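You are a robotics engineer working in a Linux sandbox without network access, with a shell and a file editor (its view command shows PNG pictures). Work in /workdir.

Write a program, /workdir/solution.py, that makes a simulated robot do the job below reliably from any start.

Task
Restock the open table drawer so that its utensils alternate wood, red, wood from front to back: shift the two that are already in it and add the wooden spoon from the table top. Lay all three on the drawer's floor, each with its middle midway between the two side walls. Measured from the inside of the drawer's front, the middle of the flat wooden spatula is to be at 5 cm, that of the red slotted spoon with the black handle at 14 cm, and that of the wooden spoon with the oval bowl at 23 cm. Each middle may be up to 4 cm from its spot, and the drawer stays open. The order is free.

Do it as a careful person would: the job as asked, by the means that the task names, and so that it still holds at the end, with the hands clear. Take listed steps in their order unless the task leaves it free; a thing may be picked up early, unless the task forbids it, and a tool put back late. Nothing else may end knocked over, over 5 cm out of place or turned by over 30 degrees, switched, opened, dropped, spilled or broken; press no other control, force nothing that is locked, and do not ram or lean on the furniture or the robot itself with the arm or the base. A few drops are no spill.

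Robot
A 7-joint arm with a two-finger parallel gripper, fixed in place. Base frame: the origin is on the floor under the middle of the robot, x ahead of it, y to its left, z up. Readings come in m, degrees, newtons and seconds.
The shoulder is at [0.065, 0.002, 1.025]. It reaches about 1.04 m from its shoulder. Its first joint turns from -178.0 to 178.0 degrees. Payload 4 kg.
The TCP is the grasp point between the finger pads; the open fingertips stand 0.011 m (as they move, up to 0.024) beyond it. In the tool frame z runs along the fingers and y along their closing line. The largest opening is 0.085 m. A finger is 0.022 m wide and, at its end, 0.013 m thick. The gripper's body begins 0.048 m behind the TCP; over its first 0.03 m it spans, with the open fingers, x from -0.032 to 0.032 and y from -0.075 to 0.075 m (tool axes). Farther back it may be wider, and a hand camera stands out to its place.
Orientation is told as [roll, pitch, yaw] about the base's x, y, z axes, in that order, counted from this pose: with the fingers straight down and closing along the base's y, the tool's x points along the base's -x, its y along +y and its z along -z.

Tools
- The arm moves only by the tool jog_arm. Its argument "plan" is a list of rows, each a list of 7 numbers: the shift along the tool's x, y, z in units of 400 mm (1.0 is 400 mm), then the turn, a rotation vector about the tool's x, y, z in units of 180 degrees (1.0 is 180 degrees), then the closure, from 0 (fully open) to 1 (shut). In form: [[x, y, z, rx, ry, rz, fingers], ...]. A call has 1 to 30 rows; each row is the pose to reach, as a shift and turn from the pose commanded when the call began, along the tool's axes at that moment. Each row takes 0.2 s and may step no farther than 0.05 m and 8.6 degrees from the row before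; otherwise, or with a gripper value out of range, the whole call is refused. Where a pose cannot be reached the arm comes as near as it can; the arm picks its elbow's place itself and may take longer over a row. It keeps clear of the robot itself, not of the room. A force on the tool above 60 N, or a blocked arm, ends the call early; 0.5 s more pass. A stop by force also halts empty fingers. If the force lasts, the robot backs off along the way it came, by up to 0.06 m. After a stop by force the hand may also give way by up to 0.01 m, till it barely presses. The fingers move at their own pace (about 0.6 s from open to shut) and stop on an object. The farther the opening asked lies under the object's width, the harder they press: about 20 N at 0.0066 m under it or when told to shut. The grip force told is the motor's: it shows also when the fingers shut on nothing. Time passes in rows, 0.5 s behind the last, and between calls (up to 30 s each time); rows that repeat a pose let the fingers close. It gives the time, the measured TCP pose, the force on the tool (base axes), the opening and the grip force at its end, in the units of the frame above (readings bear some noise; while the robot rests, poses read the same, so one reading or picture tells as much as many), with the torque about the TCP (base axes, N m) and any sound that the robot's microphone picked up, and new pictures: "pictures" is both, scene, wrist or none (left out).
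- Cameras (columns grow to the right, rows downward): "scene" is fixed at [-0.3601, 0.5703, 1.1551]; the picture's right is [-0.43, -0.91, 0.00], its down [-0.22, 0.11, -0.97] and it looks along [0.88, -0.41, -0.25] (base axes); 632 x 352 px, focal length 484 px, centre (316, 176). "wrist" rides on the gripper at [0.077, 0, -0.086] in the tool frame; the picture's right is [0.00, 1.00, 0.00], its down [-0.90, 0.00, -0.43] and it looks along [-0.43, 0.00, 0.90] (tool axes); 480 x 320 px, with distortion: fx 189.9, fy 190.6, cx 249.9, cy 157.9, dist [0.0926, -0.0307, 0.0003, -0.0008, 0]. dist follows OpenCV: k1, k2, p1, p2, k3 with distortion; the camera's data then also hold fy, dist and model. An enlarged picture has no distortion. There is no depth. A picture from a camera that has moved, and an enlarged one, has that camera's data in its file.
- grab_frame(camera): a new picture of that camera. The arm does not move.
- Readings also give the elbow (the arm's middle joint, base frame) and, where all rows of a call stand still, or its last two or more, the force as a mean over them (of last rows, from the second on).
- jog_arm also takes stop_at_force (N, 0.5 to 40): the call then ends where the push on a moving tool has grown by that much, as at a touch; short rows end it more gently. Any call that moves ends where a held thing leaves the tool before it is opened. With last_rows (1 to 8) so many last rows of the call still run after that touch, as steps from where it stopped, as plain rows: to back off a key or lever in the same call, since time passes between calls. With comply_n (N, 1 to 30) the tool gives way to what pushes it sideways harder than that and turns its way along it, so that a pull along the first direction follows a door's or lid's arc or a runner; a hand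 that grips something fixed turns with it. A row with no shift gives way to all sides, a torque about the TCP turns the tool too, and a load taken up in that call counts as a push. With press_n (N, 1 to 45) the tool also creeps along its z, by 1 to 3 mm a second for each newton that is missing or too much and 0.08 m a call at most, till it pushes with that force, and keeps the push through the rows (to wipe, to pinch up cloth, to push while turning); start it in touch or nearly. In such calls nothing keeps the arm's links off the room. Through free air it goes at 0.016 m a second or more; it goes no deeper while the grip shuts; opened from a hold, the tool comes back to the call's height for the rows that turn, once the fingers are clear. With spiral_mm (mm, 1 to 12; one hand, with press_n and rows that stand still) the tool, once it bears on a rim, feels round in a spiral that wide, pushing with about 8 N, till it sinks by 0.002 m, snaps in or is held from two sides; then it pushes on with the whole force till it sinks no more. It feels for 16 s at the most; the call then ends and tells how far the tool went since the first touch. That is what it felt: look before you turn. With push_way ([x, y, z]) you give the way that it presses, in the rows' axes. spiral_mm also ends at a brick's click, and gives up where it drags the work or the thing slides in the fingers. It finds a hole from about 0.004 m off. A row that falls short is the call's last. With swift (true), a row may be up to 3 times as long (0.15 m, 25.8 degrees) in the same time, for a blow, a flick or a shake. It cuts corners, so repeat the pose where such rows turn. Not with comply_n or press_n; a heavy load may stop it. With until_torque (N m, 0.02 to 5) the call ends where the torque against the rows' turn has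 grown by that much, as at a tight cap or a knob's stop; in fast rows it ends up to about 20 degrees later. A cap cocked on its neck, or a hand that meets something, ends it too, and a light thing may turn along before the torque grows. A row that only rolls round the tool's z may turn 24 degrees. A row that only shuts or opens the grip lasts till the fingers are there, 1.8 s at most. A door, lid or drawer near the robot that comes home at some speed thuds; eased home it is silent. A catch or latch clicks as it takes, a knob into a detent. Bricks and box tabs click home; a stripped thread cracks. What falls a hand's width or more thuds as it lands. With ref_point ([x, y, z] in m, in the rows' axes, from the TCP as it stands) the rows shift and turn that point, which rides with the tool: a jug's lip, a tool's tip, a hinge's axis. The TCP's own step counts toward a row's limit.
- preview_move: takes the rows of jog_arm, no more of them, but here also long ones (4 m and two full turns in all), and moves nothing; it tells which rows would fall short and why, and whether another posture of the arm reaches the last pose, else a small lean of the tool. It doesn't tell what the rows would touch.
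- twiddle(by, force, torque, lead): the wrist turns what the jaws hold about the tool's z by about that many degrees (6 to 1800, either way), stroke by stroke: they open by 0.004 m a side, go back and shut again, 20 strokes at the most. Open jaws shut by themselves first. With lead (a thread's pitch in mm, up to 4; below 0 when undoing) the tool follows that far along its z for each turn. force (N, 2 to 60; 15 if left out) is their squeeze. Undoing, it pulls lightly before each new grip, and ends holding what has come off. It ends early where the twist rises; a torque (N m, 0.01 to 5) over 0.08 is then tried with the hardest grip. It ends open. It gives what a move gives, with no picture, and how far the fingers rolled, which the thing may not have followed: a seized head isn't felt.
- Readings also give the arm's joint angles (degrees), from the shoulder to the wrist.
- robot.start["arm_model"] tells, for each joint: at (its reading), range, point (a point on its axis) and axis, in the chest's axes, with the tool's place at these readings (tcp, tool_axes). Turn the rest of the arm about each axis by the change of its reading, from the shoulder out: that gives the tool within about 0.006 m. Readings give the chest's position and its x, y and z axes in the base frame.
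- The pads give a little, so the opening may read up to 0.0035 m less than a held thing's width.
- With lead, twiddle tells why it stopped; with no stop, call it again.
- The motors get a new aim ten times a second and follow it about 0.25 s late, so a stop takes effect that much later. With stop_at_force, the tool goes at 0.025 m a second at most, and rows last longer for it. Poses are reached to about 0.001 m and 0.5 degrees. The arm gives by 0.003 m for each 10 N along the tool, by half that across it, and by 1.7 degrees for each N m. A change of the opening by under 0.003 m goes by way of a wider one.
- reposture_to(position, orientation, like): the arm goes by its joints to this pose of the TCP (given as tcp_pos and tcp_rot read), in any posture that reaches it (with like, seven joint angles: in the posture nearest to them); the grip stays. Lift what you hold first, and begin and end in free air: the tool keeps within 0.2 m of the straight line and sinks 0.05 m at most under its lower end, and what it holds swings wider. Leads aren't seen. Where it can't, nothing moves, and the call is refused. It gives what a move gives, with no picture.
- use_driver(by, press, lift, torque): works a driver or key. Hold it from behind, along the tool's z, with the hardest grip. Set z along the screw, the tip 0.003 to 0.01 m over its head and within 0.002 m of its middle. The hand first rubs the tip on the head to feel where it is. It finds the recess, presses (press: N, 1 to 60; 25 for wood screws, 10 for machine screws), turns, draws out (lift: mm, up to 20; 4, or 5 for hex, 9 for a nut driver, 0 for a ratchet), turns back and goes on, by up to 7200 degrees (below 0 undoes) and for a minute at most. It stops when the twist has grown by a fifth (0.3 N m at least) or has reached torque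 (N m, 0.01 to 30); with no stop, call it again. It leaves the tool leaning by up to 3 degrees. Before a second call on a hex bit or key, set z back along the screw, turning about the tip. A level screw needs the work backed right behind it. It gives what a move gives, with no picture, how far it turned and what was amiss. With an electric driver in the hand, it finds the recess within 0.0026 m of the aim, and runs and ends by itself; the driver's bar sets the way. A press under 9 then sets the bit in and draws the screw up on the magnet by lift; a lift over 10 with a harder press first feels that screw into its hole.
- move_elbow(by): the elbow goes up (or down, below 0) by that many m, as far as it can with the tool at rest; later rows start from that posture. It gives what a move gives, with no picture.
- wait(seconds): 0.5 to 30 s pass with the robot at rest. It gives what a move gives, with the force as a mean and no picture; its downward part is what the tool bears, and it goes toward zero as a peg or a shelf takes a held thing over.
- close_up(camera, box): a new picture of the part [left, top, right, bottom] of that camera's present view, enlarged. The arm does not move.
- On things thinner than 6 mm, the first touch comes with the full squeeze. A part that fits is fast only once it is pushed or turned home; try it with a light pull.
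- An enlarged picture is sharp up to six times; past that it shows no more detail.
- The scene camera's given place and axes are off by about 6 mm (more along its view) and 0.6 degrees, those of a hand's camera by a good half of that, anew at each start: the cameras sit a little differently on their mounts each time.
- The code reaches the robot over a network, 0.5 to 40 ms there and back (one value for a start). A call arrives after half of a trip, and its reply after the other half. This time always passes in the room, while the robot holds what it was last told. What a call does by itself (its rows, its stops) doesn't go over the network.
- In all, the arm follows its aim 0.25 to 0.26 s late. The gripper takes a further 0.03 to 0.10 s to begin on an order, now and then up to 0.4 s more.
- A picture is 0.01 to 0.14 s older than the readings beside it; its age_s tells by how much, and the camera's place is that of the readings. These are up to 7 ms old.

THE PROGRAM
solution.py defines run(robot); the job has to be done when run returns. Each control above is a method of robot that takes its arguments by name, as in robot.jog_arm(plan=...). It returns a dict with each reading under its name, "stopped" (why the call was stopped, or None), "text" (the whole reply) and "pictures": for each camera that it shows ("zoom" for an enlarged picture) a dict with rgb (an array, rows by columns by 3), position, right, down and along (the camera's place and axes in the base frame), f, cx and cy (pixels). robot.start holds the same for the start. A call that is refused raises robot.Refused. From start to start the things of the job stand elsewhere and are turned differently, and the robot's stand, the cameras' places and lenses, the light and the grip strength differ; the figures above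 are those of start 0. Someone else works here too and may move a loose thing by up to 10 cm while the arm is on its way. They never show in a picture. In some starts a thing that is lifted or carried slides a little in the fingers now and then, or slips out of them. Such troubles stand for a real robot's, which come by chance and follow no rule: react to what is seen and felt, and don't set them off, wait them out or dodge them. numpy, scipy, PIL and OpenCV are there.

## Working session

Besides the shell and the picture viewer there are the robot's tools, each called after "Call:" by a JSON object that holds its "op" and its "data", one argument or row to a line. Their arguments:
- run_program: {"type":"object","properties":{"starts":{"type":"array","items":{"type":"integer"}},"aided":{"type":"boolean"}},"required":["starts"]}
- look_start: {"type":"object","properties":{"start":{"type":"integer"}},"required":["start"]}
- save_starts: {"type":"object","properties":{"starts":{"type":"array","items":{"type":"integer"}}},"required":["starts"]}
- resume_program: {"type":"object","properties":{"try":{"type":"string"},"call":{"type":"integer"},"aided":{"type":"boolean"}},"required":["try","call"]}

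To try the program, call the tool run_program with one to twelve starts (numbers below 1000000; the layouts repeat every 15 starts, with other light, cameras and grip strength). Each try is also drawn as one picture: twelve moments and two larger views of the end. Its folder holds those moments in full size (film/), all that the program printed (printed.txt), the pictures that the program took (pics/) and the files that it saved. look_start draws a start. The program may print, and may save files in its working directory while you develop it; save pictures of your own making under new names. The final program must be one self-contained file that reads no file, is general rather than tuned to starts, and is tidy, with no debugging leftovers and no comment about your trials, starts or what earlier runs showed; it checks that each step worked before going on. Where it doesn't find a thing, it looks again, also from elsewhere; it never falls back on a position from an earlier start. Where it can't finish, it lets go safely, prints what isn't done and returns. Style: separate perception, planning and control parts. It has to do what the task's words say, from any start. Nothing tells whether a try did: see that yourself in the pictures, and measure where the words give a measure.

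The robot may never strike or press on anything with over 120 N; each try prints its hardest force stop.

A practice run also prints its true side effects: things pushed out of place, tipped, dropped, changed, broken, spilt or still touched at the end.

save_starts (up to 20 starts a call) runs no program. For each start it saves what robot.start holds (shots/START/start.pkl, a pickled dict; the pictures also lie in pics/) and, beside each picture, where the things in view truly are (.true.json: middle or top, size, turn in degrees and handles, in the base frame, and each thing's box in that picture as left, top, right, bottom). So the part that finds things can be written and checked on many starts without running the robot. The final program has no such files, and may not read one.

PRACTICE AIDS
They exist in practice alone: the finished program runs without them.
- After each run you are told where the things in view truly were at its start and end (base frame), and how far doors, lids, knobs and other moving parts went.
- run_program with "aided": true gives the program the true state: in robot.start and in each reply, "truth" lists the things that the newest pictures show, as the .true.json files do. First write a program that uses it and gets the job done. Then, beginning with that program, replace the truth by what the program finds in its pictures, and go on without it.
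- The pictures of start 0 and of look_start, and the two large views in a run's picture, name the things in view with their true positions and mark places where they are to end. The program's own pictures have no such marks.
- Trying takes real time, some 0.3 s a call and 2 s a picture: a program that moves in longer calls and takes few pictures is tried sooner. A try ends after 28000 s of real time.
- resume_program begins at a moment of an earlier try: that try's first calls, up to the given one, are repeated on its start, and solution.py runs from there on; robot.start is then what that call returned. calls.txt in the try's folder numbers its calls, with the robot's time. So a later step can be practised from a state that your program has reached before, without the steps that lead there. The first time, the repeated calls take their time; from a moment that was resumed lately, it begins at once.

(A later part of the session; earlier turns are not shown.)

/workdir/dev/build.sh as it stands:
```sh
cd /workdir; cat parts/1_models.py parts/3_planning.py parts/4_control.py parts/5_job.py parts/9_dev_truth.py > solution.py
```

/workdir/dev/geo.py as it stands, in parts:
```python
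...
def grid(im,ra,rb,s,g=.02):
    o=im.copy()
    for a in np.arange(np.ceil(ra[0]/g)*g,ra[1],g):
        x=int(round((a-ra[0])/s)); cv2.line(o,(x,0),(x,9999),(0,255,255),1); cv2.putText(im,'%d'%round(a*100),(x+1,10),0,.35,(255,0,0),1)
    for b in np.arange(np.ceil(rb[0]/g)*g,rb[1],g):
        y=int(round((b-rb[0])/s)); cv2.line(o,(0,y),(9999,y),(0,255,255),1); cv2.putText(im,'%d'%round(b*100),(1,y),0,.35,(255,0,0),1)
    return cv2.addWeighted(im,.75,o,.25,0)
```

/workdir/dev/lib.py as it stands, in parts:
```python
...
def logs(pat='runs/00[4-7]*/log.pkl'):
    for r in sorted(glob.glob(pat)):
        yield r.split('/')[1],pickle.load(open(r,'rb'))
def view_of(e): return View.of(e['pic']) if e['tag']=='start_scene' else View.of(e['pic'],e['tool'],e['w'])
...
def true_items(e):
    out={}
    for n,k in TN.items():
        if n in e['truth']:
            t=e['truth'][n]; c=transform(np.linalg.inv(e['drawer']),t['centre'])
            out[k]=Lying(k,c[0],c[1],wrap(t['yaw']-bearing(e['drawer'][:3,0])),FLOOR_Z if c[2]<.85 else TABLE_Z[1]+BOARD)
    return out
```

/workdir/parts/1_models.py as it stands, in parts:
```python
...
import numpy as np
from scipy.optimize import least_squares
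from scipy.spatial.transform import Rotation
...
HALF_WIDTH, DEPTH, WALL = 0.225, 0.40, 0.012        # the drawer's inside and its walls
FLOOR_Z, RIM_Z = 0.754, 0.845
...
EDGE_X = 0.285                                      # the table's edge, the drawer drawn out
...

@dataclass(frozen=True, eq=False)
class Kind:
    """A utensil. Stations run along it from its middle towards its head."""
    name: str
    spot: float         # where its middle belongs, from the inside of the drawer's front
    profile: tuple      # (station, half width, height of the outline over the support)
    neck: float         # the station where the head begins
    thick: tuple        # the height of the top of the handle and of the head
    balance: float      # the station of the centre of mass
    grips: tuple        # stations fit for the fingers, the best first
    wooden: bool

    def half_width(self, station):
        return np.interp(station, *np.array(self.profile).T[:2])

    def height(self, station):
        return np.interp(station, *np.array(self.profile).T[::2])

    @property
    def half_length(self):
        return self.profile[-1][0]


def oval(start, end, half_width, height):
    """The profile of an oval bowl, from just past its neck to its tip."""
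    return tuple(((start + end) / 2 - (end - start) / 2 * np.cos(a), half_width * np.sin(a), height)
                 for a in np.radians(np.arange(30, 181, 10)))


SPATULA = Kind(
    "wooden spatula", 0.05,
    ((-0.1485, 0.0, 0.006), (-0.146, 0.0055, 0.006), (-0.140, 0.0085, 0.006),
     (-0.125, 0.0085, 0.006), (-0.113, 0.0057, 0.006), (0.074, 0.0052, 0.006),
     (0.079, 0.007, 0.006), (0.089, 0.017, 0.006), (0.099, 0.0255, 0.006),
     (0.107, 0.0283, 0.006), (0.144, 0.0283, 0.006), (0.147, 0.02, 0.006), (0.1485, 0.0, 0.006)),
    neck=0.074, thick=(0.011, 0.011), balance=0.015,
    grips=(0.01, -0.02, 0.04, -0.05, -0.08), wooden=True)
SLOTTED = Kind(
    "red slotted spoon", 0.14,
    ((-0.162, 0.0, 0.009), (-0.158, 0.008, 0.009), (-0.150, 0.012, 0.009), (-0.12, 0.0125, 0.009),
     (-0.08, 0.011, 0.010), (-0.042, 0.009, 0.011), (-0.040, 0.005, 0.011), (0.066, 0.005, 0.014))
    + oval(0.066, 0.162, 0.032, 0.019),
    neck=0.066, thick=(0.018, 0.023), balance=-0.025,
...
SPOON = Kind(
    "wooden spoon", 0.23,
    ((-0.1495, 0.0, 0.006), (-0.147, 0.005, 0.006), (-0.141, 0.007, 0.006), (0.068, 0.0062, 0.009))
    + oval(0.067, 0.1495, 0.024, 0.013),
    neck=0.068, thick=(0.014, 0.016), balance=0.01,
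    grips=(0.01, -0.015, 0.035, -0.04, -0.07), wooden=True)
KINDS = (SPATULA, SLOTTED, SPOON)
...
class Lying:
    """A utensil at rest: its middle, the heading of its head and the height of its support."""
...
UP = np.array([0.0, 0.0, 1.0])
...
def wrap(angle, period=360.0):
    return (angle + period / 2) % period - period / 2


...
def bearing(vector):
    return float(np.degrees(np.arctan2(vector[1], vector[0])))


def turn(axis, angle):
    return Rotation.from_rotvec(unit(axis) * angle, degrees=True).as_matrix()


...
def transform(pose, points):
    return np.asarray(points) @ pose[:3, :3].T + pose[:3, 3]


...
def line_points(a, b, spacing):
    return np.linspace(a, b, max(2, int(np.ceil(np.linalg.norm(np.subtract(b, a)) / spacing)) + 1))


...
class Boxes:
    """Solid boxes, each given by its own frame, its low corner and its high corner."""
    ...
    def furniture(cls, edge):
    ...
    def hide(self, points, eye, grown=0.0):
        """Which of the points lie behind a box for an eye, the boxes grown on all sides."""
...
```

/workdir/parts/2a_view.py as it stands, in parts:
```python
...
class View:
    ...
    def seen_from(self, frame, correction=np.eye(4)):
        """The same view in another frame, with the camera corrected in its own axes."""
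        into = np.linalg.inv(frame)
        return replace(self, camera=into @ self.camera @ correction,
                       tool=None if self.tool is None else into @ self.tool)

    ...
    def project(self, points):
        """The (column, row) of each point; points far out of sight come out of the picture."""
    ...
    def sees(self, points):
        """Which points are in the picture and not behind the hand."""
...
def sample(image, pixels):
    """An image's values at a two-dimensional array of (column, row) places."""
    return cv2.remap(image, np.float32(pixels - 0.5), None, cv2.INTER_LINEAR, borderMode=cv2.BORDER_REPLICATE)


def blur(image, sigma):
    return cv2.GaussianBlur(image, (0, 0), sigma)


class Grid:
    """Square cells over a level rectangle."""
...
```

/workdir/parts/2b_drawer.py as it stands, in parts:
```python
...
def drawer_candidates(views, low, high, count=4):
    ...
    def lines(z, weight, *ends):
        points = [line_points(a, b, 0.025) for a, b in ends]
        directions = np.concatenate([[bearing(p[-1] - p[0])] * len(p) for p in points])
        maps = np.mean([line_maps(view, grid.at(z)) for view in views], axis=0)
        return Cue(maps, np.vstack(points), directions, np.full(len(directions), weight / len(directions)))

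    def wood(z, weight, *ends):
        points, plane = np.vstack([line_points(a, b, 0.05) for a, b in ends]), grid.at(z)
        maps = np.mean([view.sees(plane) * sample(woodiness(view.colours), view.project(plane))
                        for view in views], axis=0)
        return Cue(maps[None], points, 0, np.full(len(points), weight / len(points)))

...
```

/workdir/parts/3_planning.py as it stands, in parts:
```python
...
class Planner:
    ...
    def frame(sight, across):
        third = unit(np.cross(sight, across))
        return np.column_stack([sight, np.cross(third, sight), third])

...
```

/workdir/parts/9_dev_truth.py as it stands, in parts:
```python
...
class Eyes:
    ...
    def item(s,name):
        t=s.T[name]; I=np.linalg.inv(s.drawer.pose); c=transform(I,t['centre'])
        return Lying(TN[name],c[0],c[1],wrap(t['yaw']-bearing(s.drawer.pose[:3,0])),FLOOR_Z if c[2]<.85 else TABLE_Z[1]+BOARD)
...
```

View /workdir/dev/v.png

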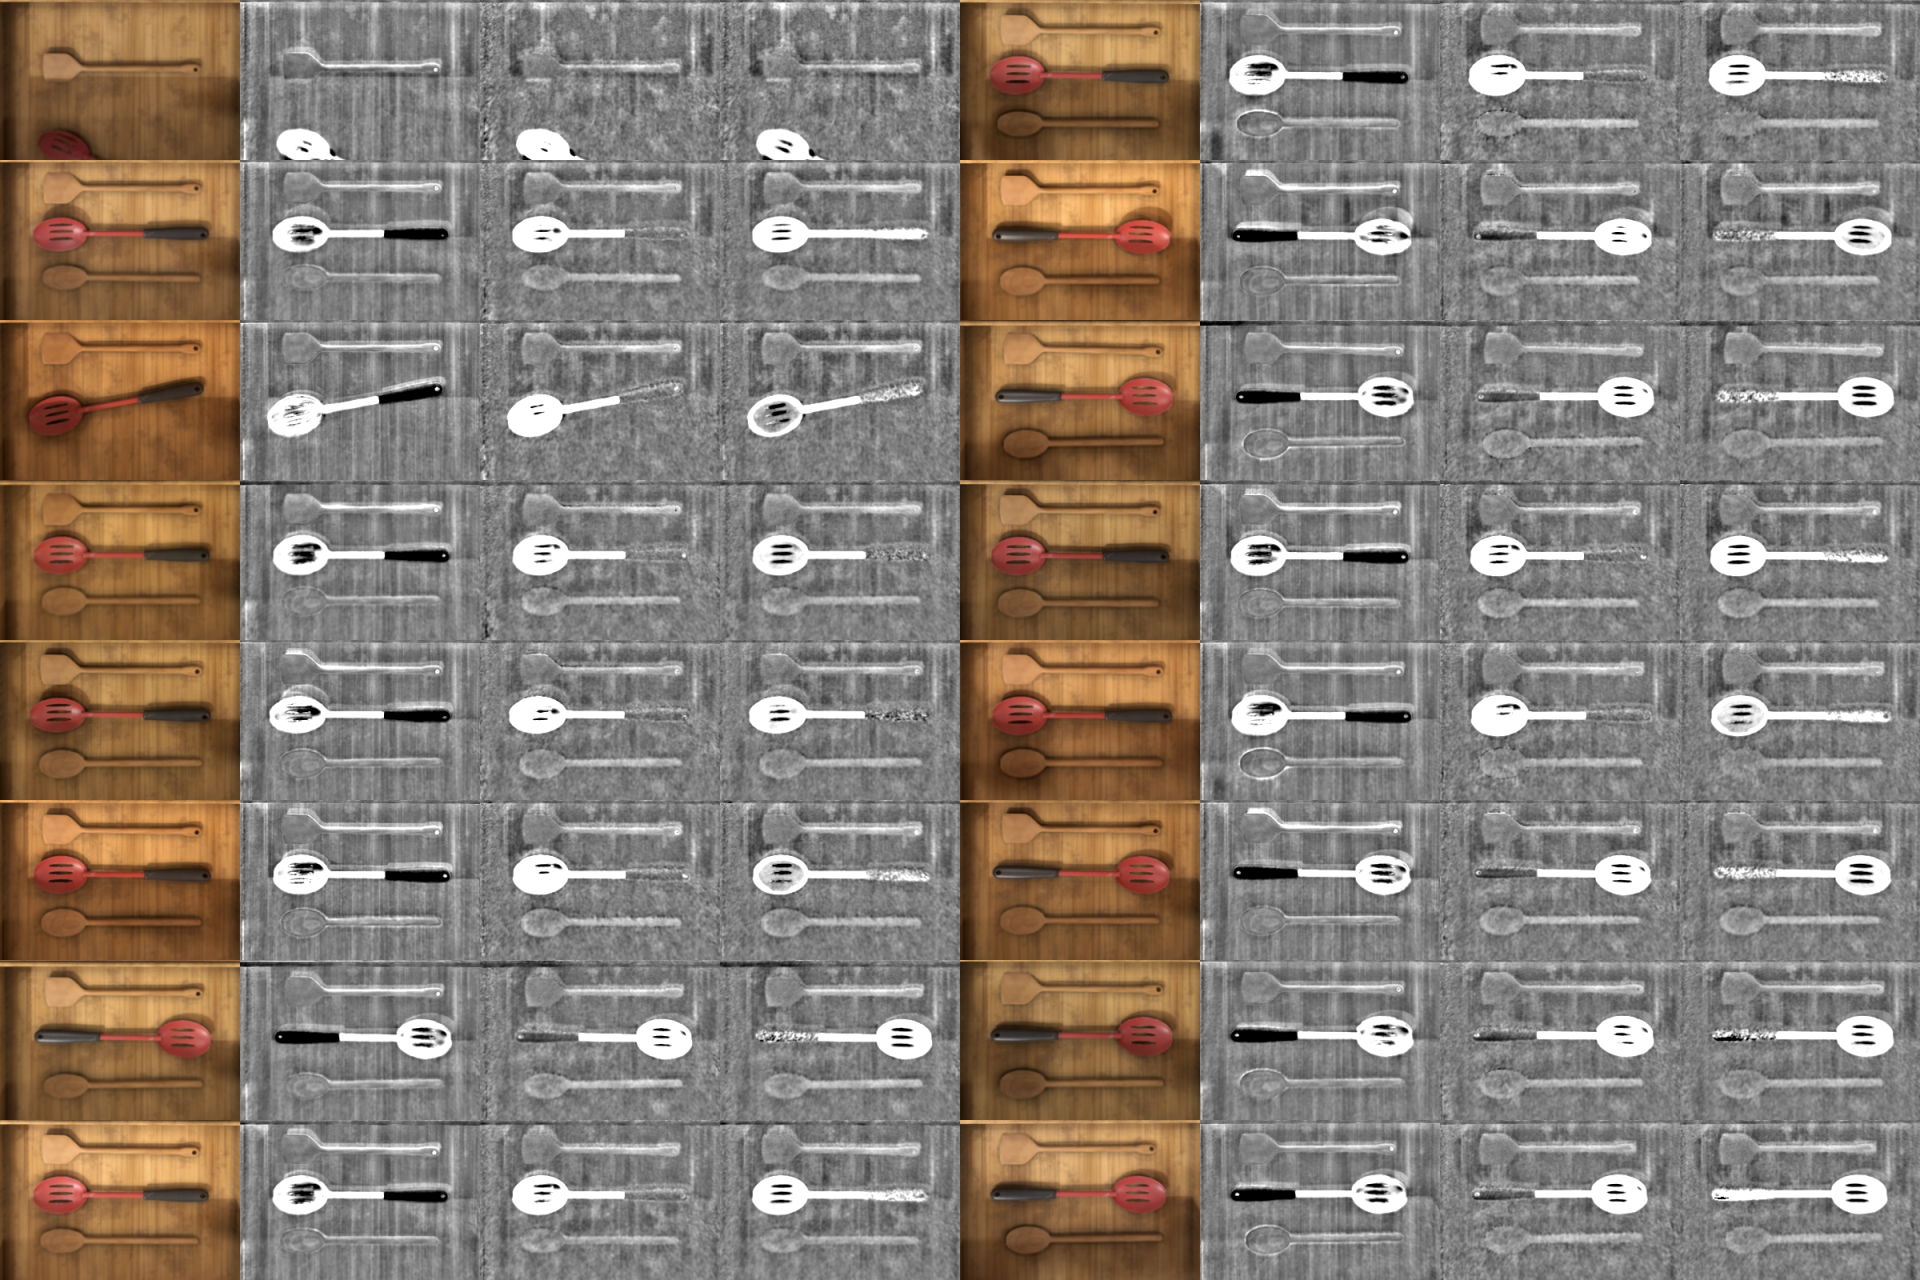

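```bash
cd /workdir && python3 - <<'E'
s=open('parts/2a_view.py').read()
a=s.index('@dataclass\nclass Cue')
s=s[:a]+'''@dataclass
class Cue:
    """What pictures say for points of a shape: a map over a grid for each of a circle of directions."""
    weight: float
    maps: np.ndarray                # values from -1 to 1, and 0 where nothing is seen
    points: np.ndarray              # in the shape's own frame
    directions: np.ndarray = 0.0    # those of the shape's outline at the points

    def placed(self, yaw, cell):
        """The points' offsets in cells, and the map that holds for each, with the shape turned."""
        count = len(self.maps)
        which = np.rint((self.directions + yaw) / 360 * count).astype(int) % count
        return self.points[:, :2] @ turn(UP, yaw)[:2, :2].T / cell, np.broadcast_to(which, len(self.points))

    def score(self, grid, x, y, yaw):
        offsets, which = self.placed(yaw, grid.cell)
        cells = offsets + ((x, y) - grid.low) / grid.cell
        return self.weight * map_coordinates(self.maps, [which, *cells.T], order=1).mean()


def best_matches(cues, grid, yaws, count, apart, allowed=True):
    """The (x, y, yaw) at which a shape fits best, no two of them nearly the same."""
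    rows, columns = grid.shape
    pad = int(max(np.linalg.norm(cue.points[:, :2], axis=1).max() for cue in cues) / grid.cell) + 2
    padded = [np.pad(np.float32(cue.maps * cue.weight / len(cue.points)), ((0, 0), (pad, pad), (pad, pad)))
              for cue in cues]
    peaks = []
    for yaw in yaws:
        score = np.zeros(grid.shape, np.float32)
        for cue, maps in zip(cues, padded):
            offsets, which = cue.placed(yaw, grid.cell)
            for (i, j), k in zip(np.rint(offsets).astype(int) + pad, which):
                score += maps[k, i:i + rows, j:j + columns]
        score *= allowed
        tops = np.argwhere((score >= cv2.dilate(score, np.ones((7, 7)))) & allowed)
        peaks += [(score[i, j], *grid.xy[i, j], yaw) for i, j in tops[np.argsort(-score[tuple(tops.T)])[:count]]]
    best = []
    for _, x, y, yaw in sorted(peaks, reverse=True):
        if len(best) < count and all(np.hypot(x - b[0], y - b[1]) + 0.003 * abs(wrap(yaw - b[2])) > apart
                                     for b in best):
            best.append((x, y, yaw))
    return best
'''
open('parts/2a_view.py','w').write(s)
s=open('parts/2b_drawer.py').read()
s=s.replace("Cue(maps, np.vstack(points), directions, np.full(len(directions), weight / len(directions)))","Cue(weight, maps, np.vstack(points), directions)")
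s=s.replace("Cue(maps[None], points, 0, np.full(len(points), weight / len(points)))","Cue(weight, maps[None], points)")
open('parts/2b_drawer.py','w').write(s)
m=open('parts/1_models.py').read()
m=m.replace("from scipy.optimize import least_squares","from scipy.ndimage import map_coordinates\nfrom scipy.optimize import least_squares, minimize")
open('parts/1_models.py','w').write(m)
E
cat > parts/2c_utensils.py <<'E'


# ======================================================================================
# Perception: the utensils
# ======================================================================================

BLACK_END = -0.041      # the station at which the slotted spoon's black handle ends


def outline(kind):
    """Evenly spaced points counterclockwise round a utensil, and the outline's direction there."""
    half = np.array(kind.profile)[:, :2]
    ring = np.vstack([half * (1, -1), half[-2::-1]])
    length = np.append(0, np.cumsum(np.linalg.norm(np.diff(ring, axis=0), axis=1)))

    def at(distances):
        return np.column_stack([np.interp(distances, length, part, period=length[-1]) for part in ring.T])

    distances = np.arange(0, length[-1], 0.006)
    return at(distances), np.array([bearing(step) for step in at(distances + 0.002) - at(distances - 0.002)])


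class Layer:
    """A view laid out on a level grid, with the maps by which utensils are told from their support."""

    DIRECTIONS = np.arange(24) * 2 * np.pi / 24

    def __init__(self, view, grid, z, edge):
        points = grid.at(z)
        self.seen = view.sees(points) & ~Boxes.furniture(edge).hide(points, view.eye, 0.002)
        self.in_drawer = z < RIM_Z
        self.shades = np.log(sample(blur(view.colours, 0.6), view.project(points)) + 6)
        red, green, blue = np.moveaxis(self.shades, -1, 0)
        self.ruddy = self.against_support(red - 1.5 * green + 0.5 * blue)     # blind to shadows
        self.vivid = self.against_support(red - blue)
        self.red = np.clip((self.ruddy - 0.25) / 0.1, -1, 1) * self.seen
        self.black = np.clip((-self.vivid - 0.35) / 0.15, -1, 1) * self.seen

    def against_support(self, image):
        return image - (np.median(image[self.seen]) if self.seen.any() else 0.0)

    def slopes(self, image, sigma):
        """For each direction, the image's slope across it to the left, and along it."""
        dx, dy = np.gradient(blur(image, sigma), axis=(0, 1))
        cos, sin = (np.float32(f(self.DIRECTIONS)).reshape(-1, *[1] * image.ndim) for f in (np.cos, np.sin))
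        return dy * cos - dx * sin, dx * cos + dy * sin

    def edges(self):
        """How clearly an edge runs in each direction."""
        across, along = ((slope ** 2).mean(axis=-1) for slope in self.slopes(self.shades, 0.5))
        return np.maximum((across - 3 * along) / (across + along + 0.025 ** 2), 0) * self.seen

    def steps(self, image, least):
        """How clearly the image is higher on the left of each direction than on its right."""
        across, _ = self.slopes(image, 1.0)
        usual = np.median(np.abs(across[:, self.seen])) if self.seen.any() else 0.0
        return np.tanh(across / max(5 * usual, least)) * self.seen

    def outline_maps(self, kind):
        if not kind.wooden:
            steps = self.steps(np.maximum(self.red, self.black), 0.3)
        elif self.in_drawer:
            steps = self.steps(self.ruddy, 0.004) * (cv2.dilate(self.red, np.ones((5, 5))) < 0)
        else:
            steps = self.steps(self.vivid, 0.04)
        return (self.edges() + steps) / 2


class Finder:
    """Finds one kind of utensil on a support, from views that are in the drawer's frame."""

    def __init__(self, kind, views, grid, support, edge):
        self.kind, self.grid, self.support = kind, grid, support
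        points, directions = outline(kind)
        self.cues, self.sights = [], []
        for is_head in (False, True):
            part = (points[:, 0] > kind.neck) == is_head
            layers = [Layer(view, grid, support + kind.height(points[part, 0]).mean(), edge) for view in views]
            views_there = np.maximum(np.sum([layer.seen for layer in layers], axis=0), 1)

            def merged(maps):
                return np.float32(np.sum(maps, axis=0) / views_there)

            self.cues.append(Cue(0.5, merged([layer.outline_maps(kind) for layer in layers]),
                                 points[part], directions[part]))
            self.sights.append(Cue(0.5, merged([layer.seen[None] for layer in layers]), points[part]))
            if not is_head and support < RIM_Z:
                red, black = (merged([getattr(layer, name)[None] for layer in layers]) for name in ("red", "black"))
                self.cues += self.colour_cues(red, black)

    def colour_cues(self, red, black):
        """Points along the middle line are wooden, or else red and black in their places."""
        line = line_points((0.01 - self.kind.half_length, 0), (self.kind.half_length - 0.01, 0), 0.015)
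        if self.kind.wooden:
            return [Cue(-0.5, np.maximum(np.maximum(red, black), 0), line)]
        return [Cue(0.25, np.minimum(black, 0), line[line[:, 0] < BLACK_END]),
                Cue(0.25, np.minimum(red, 0), line[line[:, 0] > BLACK_END])]

    def score(self, place):
        return sum(cue.score(self.grid, *place) for cue in self.cues)

    def find(self, yaws=range(0, 360, 2), count=3, allowed=True):
        """The best sightings, the clearest first."""
        sightings = []
        for place in best_matches(self.cues, self.grid, yaws, count, 0.03, allowed):
            fit = minimize(lambda p: -self.score(p), place, method="Nelder-Mead", options=dict(
                initial_simplex=place + np.diag([0.002, 0.002, 1.0, 0.0])[:, :3], xatol=0.01, fatol=0.001))
            x, y, yaw = fit.x
            seen = sum(cue.score(self.grid, x, y, yaw) for cue in self.sights)
            sightings.append(Sighting(Lying(self.kind, x, y, wrap(yaw), self.support), -fit.fun, seen))
        return sorted(sightings, key=lambda s: -s.score)


@dataclass
class Sighting:
    item: Lying
    score: float        # 1 for a whole outline that is as clear as can be
    seen: float         # the share of the outline that was in sight

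    @property
    def clearness(self):
        return self.score / max(self.seen, 0.4)


DRAWER_GRID = Grid((0.0, -HALF_WIDTH), (DEPTH, HALF_WIDTH), 0.002)
E
cat > dev/u1.py <<'E'
from lib import *
pat=sys.argv[1]; step=int(sys.argv[2])
for r,L in logs(pat):
    for n,e in enumerate([e for e in L if e['tag'] in('frontz','V1z')][::step]):
        v=view_of(e).seen_from(e['drawer']); T=true_items(e); s='%s %d'%(r[4:],n); t=time.time()
        for k in KINDS:
            S=Finder(k,[v],DRAWER_GRID,FLOOR_Z,EDGE_X).find(count=4); tr=T.get(k)
            ok=[tr is not None and tr.in_drawer and np.hypot(x.item.x-tr.x,x.item.y-tr.y)<.02 and abs(wrap(x.item.yaw-tr.yaw))<6 for x in S]
            good=[x for x,o in zip(S,ok) if o]; bad=[x for x,o in zip(S,ok) if not o]
            s+=' | '+(('%.2f/%.2f (%3.0f %3.0f %4.1f)'%(good[0].score,good[0].seen,(good[0].item.x-tr.x)*1e3,(good[0].item.y-tr.y)*1e3,wrap(good[0].item.yaw-tr.yaw))) if good else ('MISSED' if tr and tr.in_drawer else '-'))
            s+=' f%.2f@%.2f'%(bad[0].score,bad[0].item.x)
        print(s,'%.1fs'%(time.time()-t),flush=True)
E
python3 dev/u1.py 'runs/00[679]*/log.pkl' 4
```

```text
start0 0 | 0.61/1.00 ( -5   3 -0.7) f0.39@0.13 | 0.37/0.90 ( -7   2 -1.5) f0.28@0.24 | - f0.49@0.12 5.4s
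start0 1 | 0.64/1.00 ( -4   3 -0.5) f0.41@0.05 | 0.84/1.00 ( -6   3 -0.3) f0.34@0.14 | - f0.53@0.04 5.6s
start6 0 | 0.56/1.00 ( -1  -1 -0.1) f0.42@0.12 | 0.66/1.00 ( -1   1 -1.7) f0.21@0.34 | - f0.51@0.12 5.4s
start6 1 | 0.66/1.00 ( -6  -0  2.2) f0.60@0.23 | 0.78/1.00 ( -3  -1 -0.4) f0.30@0.14 | 0.71/1.00 ( -2  -0 -0.4) f0.52@0.05 5.5s
start16 0 | 0.67/1.00 ( -2   1 -0.6) f0.41@0.13 | 0.72/1.00 ( -6   1 -0.9) f0.31@0.24 | - f0.49@0.13 5.7s
start16 1 | 0.68/1.00 ( -2   0  0.2) f0.41@0.05 | 0.72/1.00 ( -5   2 -0.5) f0.30@0.27 | - f0.54@0.05 5.1s
start16 2 | 0.68/1.00 ( -2   0  0.3) f0.41@0.05 | 0.67/1.00 ( -3   1 -0.8) f0.22@0.22 | - f0.52@0.05 5.2s
start17 0 | 0.62/1.00 (  3   7  0.0) f0.42@0.13 | 0.54/0.78 ( -2   2  0.6) f0.24@0.40 | - f0.53@0.13 5.4s
start17 1 | 0.65/1.00 (  3   7  0.7) f0.63@0.23 | 0.69/1.00 (  3   7 -0.4) f0.20@0.17 | 0.78/1.00 (  2   6 -0.9) f0.50@0.05 5.2s
start18 0 | 0.62/1.00 ( -1   5 -0.4) f0.38@0.12 | 0.66/1.00 ( -4   5 -0.8) f0.26@0.23 | - f0.48@0.12 5.5s
start18 1 | 0.68/1.00 (  0   4 -0.4) f0.58@0.23 | 0.72/1.00 ( -1   8 -1.7) f0.31@0.14 | 0.75/1.00 ( -1   5 -0.3) f0.54@0.05 5.1s
start19 0 | 0.62/1.00 ( -0  -1 -1.0) f0.41@0.13 | 0.73/1.00 ( -1  -2 -0.3) f0.31@0.33 | - f0.50@0.13 5.4sTraceback (most recent call last):
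  File "/workdir/dev/u1.py", line 11, in <module>
    s+=' f%.2f@%.2f'%(bad[0].score,bad[0].item.x)
                      ~~~^^^
IndexError: list index out of range
```

```bash
cd /workdir && cat > dev/u2.py <<'E'
import lib
from lib import *
acc={k:[] for k in KINDS}
for r,L in logs('runs/00[67]*/log.pkl'):
    e=[e for e in L if e['tag']=='frontz'][-1]
    v=view_of(e).seen_from(e['drawer']); T=true_items(e)
    for k in KINDS:
        tr=T[k]
        if not tr.in_drawer: continue
        al=np.linalg.norm(DRAWER_GRID.xy-(tr.x,tr.y),axis=-1)<.02
        it=Finder(k,[v],DRAWER_GRID,FLOOR_Z,EDGE_X).find(yaws=tr.yaw+np.arange(-4,5,2),count=1,allowed=al)[0].item
        g=Grid((-.18,-.045),(.18,.045),.0002); P=transform(it.pose,g.at(0)); P[...,2]+=k.height(g.xy[...,0])
        if it.yaw<0: acc[k].append(sample(v.colours,v.project(P)))
out=[]
for k in KINDS:
    im=np.mean(acc[k],0); im=np.uint8(np.clip(im*1.25,0,255)).transpose(1,0,2).copy()
    for p in outline(k)[0]: cv2.circle(im,tuple(np.int32((p-g.low)/g.cell)),2,(0,255,255),-1)
    for x in np.arange(-.16,.17,.02): cv2.putText(im,'%d'%round(x*1000),(int((x+.18)/.0002),12),0,.4,(0,0,255),1); cv2.line(im,(int((x+.18)/.0002),0),(int((x+.18)/.0002),25),(0,0,255))
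    out.append(im)
cv2.imwrite('dev/v.png',np.vstack(out)[...,::-1])
E
python3 dev/u2.py
```

```text
Traceback (most recent call last):
  File "/workdir/dev/u2.py", line 11, in <module>
    it=Finder(k,[v],DRAWER_GRID,FLOOR_Z,EDGE_X).find(yaws=tr.yaw+np.arange(-4,5,2),count=1,allowed=al)[0].item
       ~~~~~~~~~~~~~~~~~~~~~~~~~~~~~~~~~~~~~~~~~~~~~~~~~~~~~~~~~~~~~~~~~~~~~~~~~~~~~~~~~~~~~~~~~~~~~~~^^^
IndexError: list index out of range
```

View /workdir/dev/v.png

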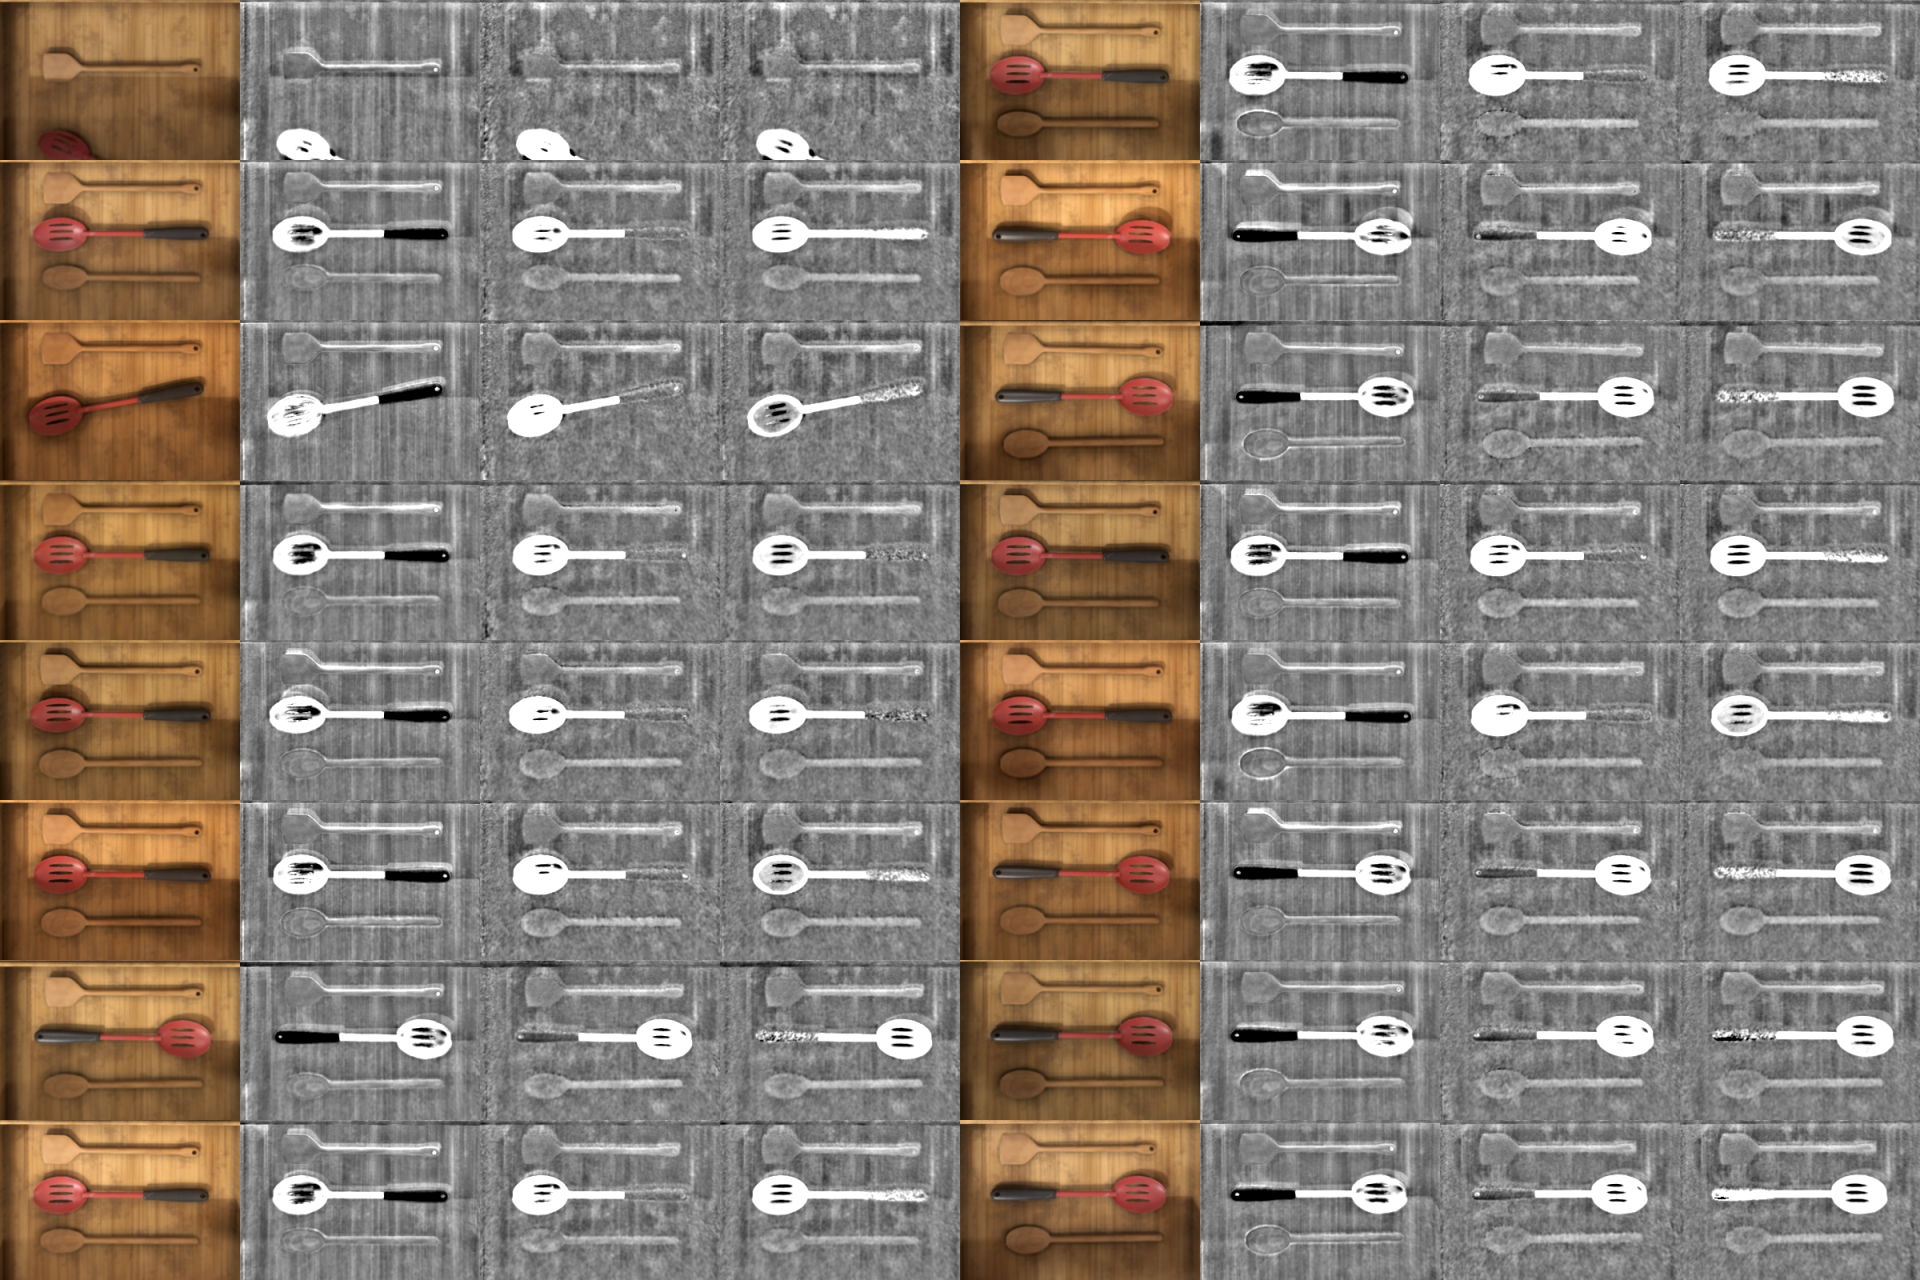

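```bash
cd /workdir && sed -i 's/        score \*= allowed/        score = np.where(allowed, score, np.float32(-9))/' parts/2a_view.py && sed -i 's/if not tr.in_drawer: continue/if not tr.in_drawer or tr.error>.1: continue/' dev/u2.py && rm dev/v.png && python3 dev/u2.py
```

```text
(no output)
```

View /workdir/dev/v.png

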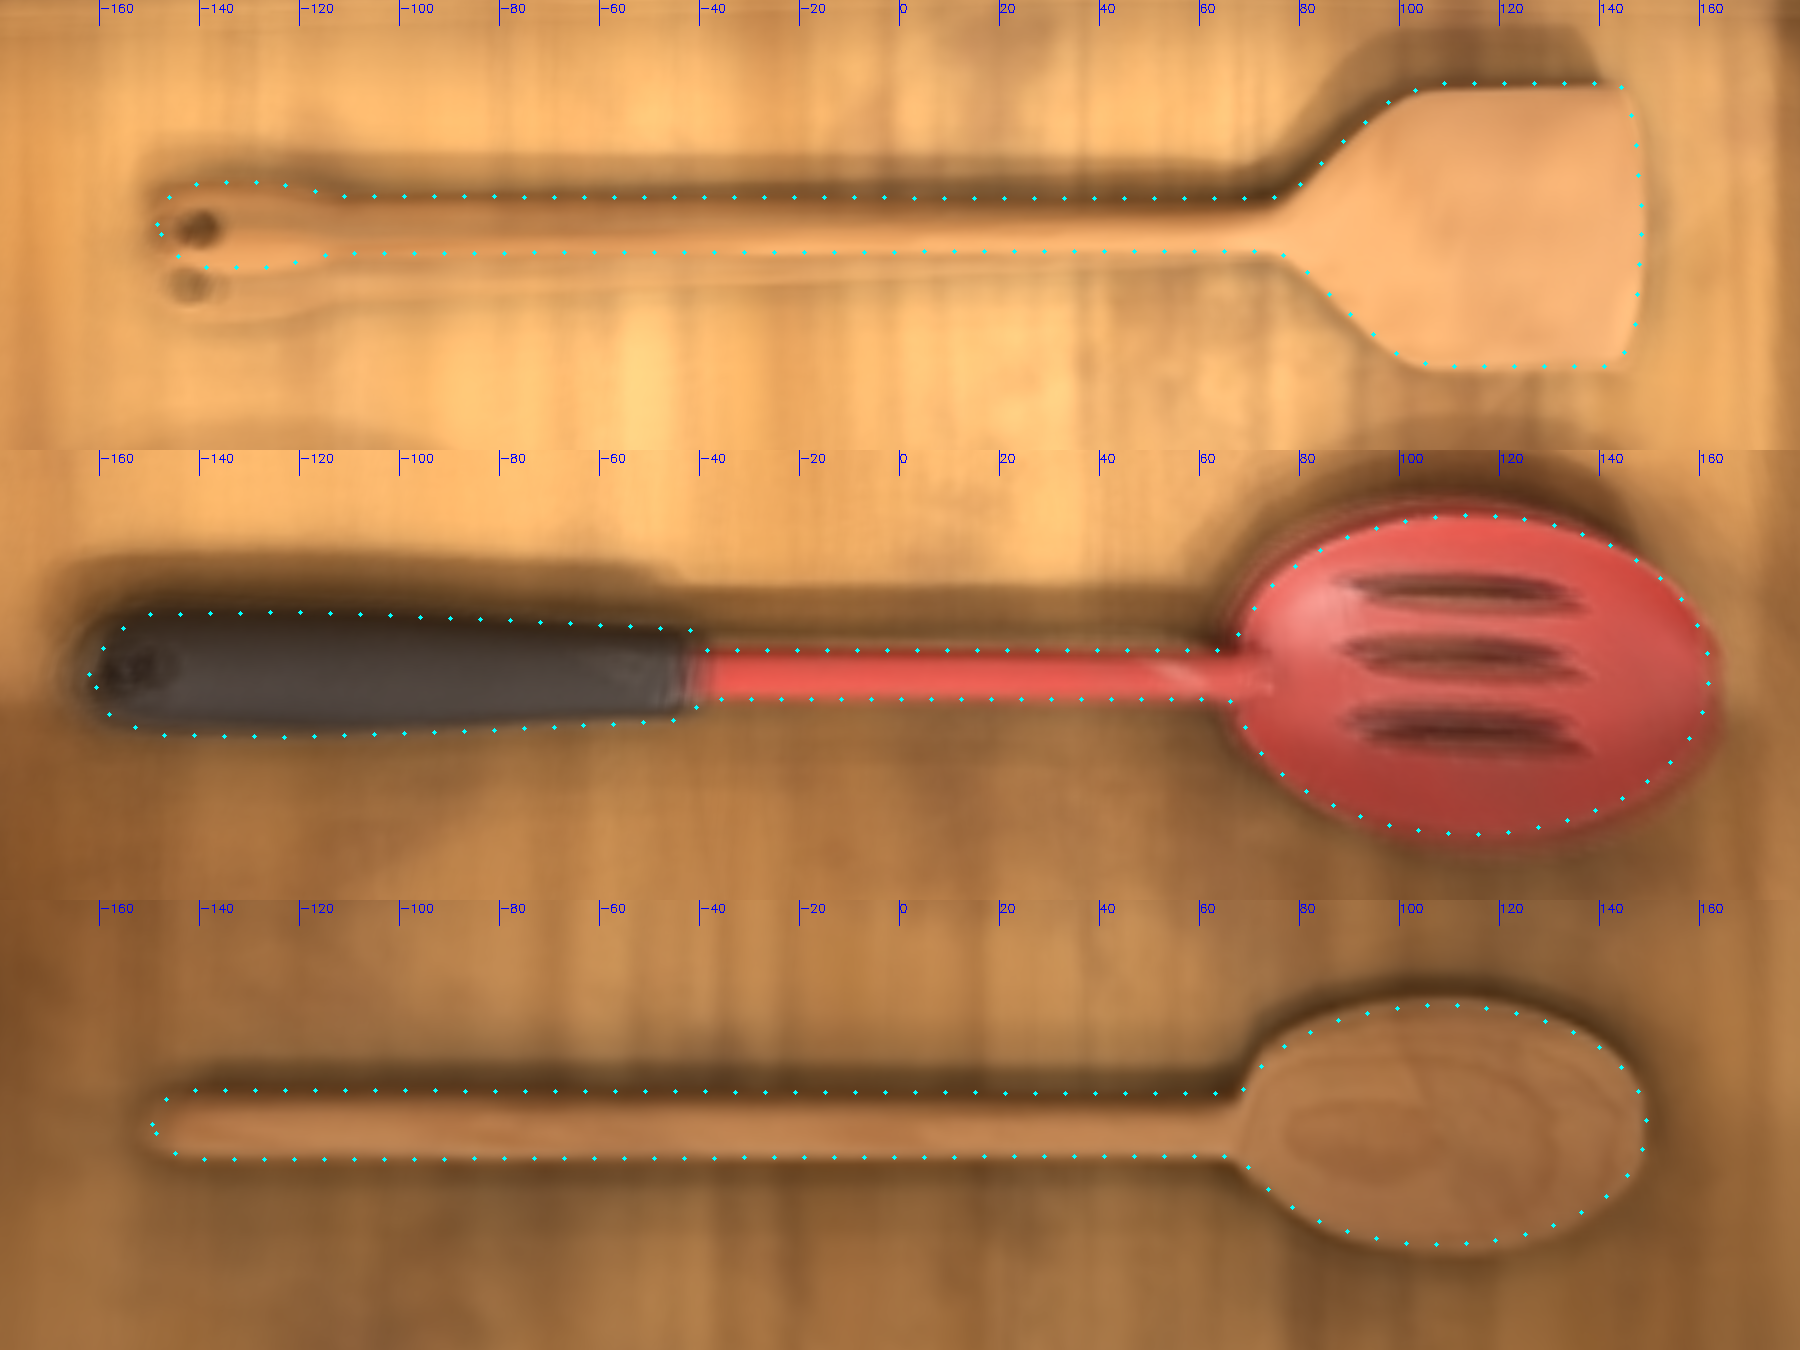

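```bash
cd /workdir && python3 - <<'E'
m=open('parts/1_models.py').read()
m=m.replace("oval(0.066, 0.162, 0.032, 0.019)","oval(0.066, 0.162, 0.033, 0.019)").replace("oval(0.067, 0.1495, 0.024, 0.013)","oval(0.067, 0.1495, 0.0248, 0.013)")
open('parts/1_models.py','w').write(m)
s=open('parts/2c_utensils.py').read()
a=s.index("        if not kind.wooden:\n            steps"); b=s.index("class Finder")
s=s[:a]+'''        if not kind.wooden:
            return (self.edges() + self.steps(np.maximum(self.red, self.black), 1.0, 0.3)) / 2
        if not self.in_drawer:
            return (self.edges() + self.steps(self.vivid, 0.7, 0.04)) / 2
        wood = cv2.dilate(self.red, np.ones((5, 5))) < 0
        return wood * (W[0]*self.edges() + W[1]*self.steps(self.ruddy, W[3], 0.004) + W[2]*self.steps(self.shades[..., 0], 0.5, W[4]))
W=[.5,.5,0,1.0,.04]

'''+s[b:]
s=s.replace("def steps(self, image, least):","def steps(self, image, sigma, least):").replace("across, _ = self.slopes(image, 1.0)","across, _ = self.slopes(image, sigma)")
open('parts/2c_utensils.py','w').write(s)
E
cat > dev/u3.py <<'E'
import lib
from lib import *
data=[]
for r,L in logs('runs/00[679]*/log.pkl'):
    es=[e for e in L if e['tag'] in('frontz','V1z')]
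    for e in es[:1]+es[1:][-1:]:
        for k,tr in true_items(e).items():
            if k.wooden and tr.in_drawer and (tr.error<.1): data.append((r,view_of(e).seen_from(e['drawer']),k,tr))
print(len(data))
for W in eval(sys.argv[1]):
    lib.W[:]=W; R=[]
    for r,v,k,tr in data:
        g=Grid((tr.x-.08,tr.y-.18),(tr.x+.08,tr.y+.18),.002); al=np.linalg.norm(g.xy-(tr.x,tr.y),axis=-1)<.025
        a,b=[Finder(kk,[v],g,FLOOR_Z,EDGE_X).find(yaws=2*np.round(tr.yaw/2)+np.arange(-6,7,2),count=1,allowed=al)[0] for kk in (k,SPOON if k is SPATULA else SPATULA)]
        R.append((k is SPATULA,a.score,a.score-b.score,wrap(a.item.yaw-tr.yaw),a.item.x-tr.x))
    R=np.array(R)
    for sp in(1,0):
        q=R[R[:,0]==sp]; print(W,'spat' if sp else 'spoon','score %.2f min %.2f margin %.2f min %.2f yaw sd %.2f max %.1f x %.1f'%(q[:,1].mean(),q[:,1].min(),q[:,2].mean(),q[:,2].min(),q[:,3].std(),np.abs(q[:,3]).max(),q[:,4].mean()*1e3),flush=True)
E
python3 dev/u3.py "[[.5,.5,0,1,.04],[.33,.33,.33,1,.04],[.33,.33,.33,.7,.04],[.4,.4,.2,.7,.04],[0,.5,.5,.7,.04],[.2,.5,.3,.7,.02]]"
```

```text
52
[0.5, 0.5, 0, 1, 0.04] spat score 0.64 min 0.58 margin 0.12 min 0.04 yaw sd 0.92 max 2.6 x -2.5
[0.5, 0.5, 0, 1, 0.04] spoon score 0.77 min 0.63 margin 0.16 min 0.07 yaw sd 0.29 max 0.9 x -0.9
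[0.33, 0.33, 0.33, 1, 0.04] spat score 0.67 min 0.60 margin 0.19 min 0.14 yaw sd 0.35 max 1.0 x -0.7
[0.33, 0.33, 0.33, 1, 0.04] spoon score 0.78 min 0.64 margin 0.21 min 0.12 yaw sd 0.29 max 0.9 x -0.5
[0.33, 0.33, 0.33, 0.7, 0.04] spat score 0.67 min 0.60 margin 0.19 min 0.13 yaw sd 0.35 max 1.0 x -0.7
[0.33, 0.33, 0.33, 0.7, 0.04] spoon score 0.77 min 0.63 margin 0.21 min 0.12 yaw sd 0.30 max 0.9 x -0.5
[0.4, 0.4, 0.2, 0.7, 0.04] spat score 0.66 min 0.57 margin 0.18 min 0.12 yaw sd 0.33 max 1.0 x -0.8
[0.4, 0.4, 0.2, 0.7, 0.04] spoon score 0.76 min 0.63 margin 0.20 min 0.11 yaw sd 0.27 max 0.8 x -0.6
[0, 0.5, 0.5, 0.7, 0.04] spat score 0.64 min 0.54 margin 0.18 min 0.11 yaw sd 0.34 max 0.9 x -0.9
[0, 0.5, 0.5, 0.7, 0.04] spoon score 0.77 min 0.61 margin 0.24 min 0.14 yaw sd 0.26 max 0.8 x -0.5
[0.2, 0.5, 0.3, 0.7, 0.02] spat score 0.64 min 0.55 margin 0.18 min 0.12 yaw sd 0.33 max 0.9 x -0.9
[0.2, 0.5, 0.3, 0.7, 0.02] spoon score 0.76 min 0.61 margin 0.22 min 0.12 yaw sd 0.27 max 0.8 x -0.6
```

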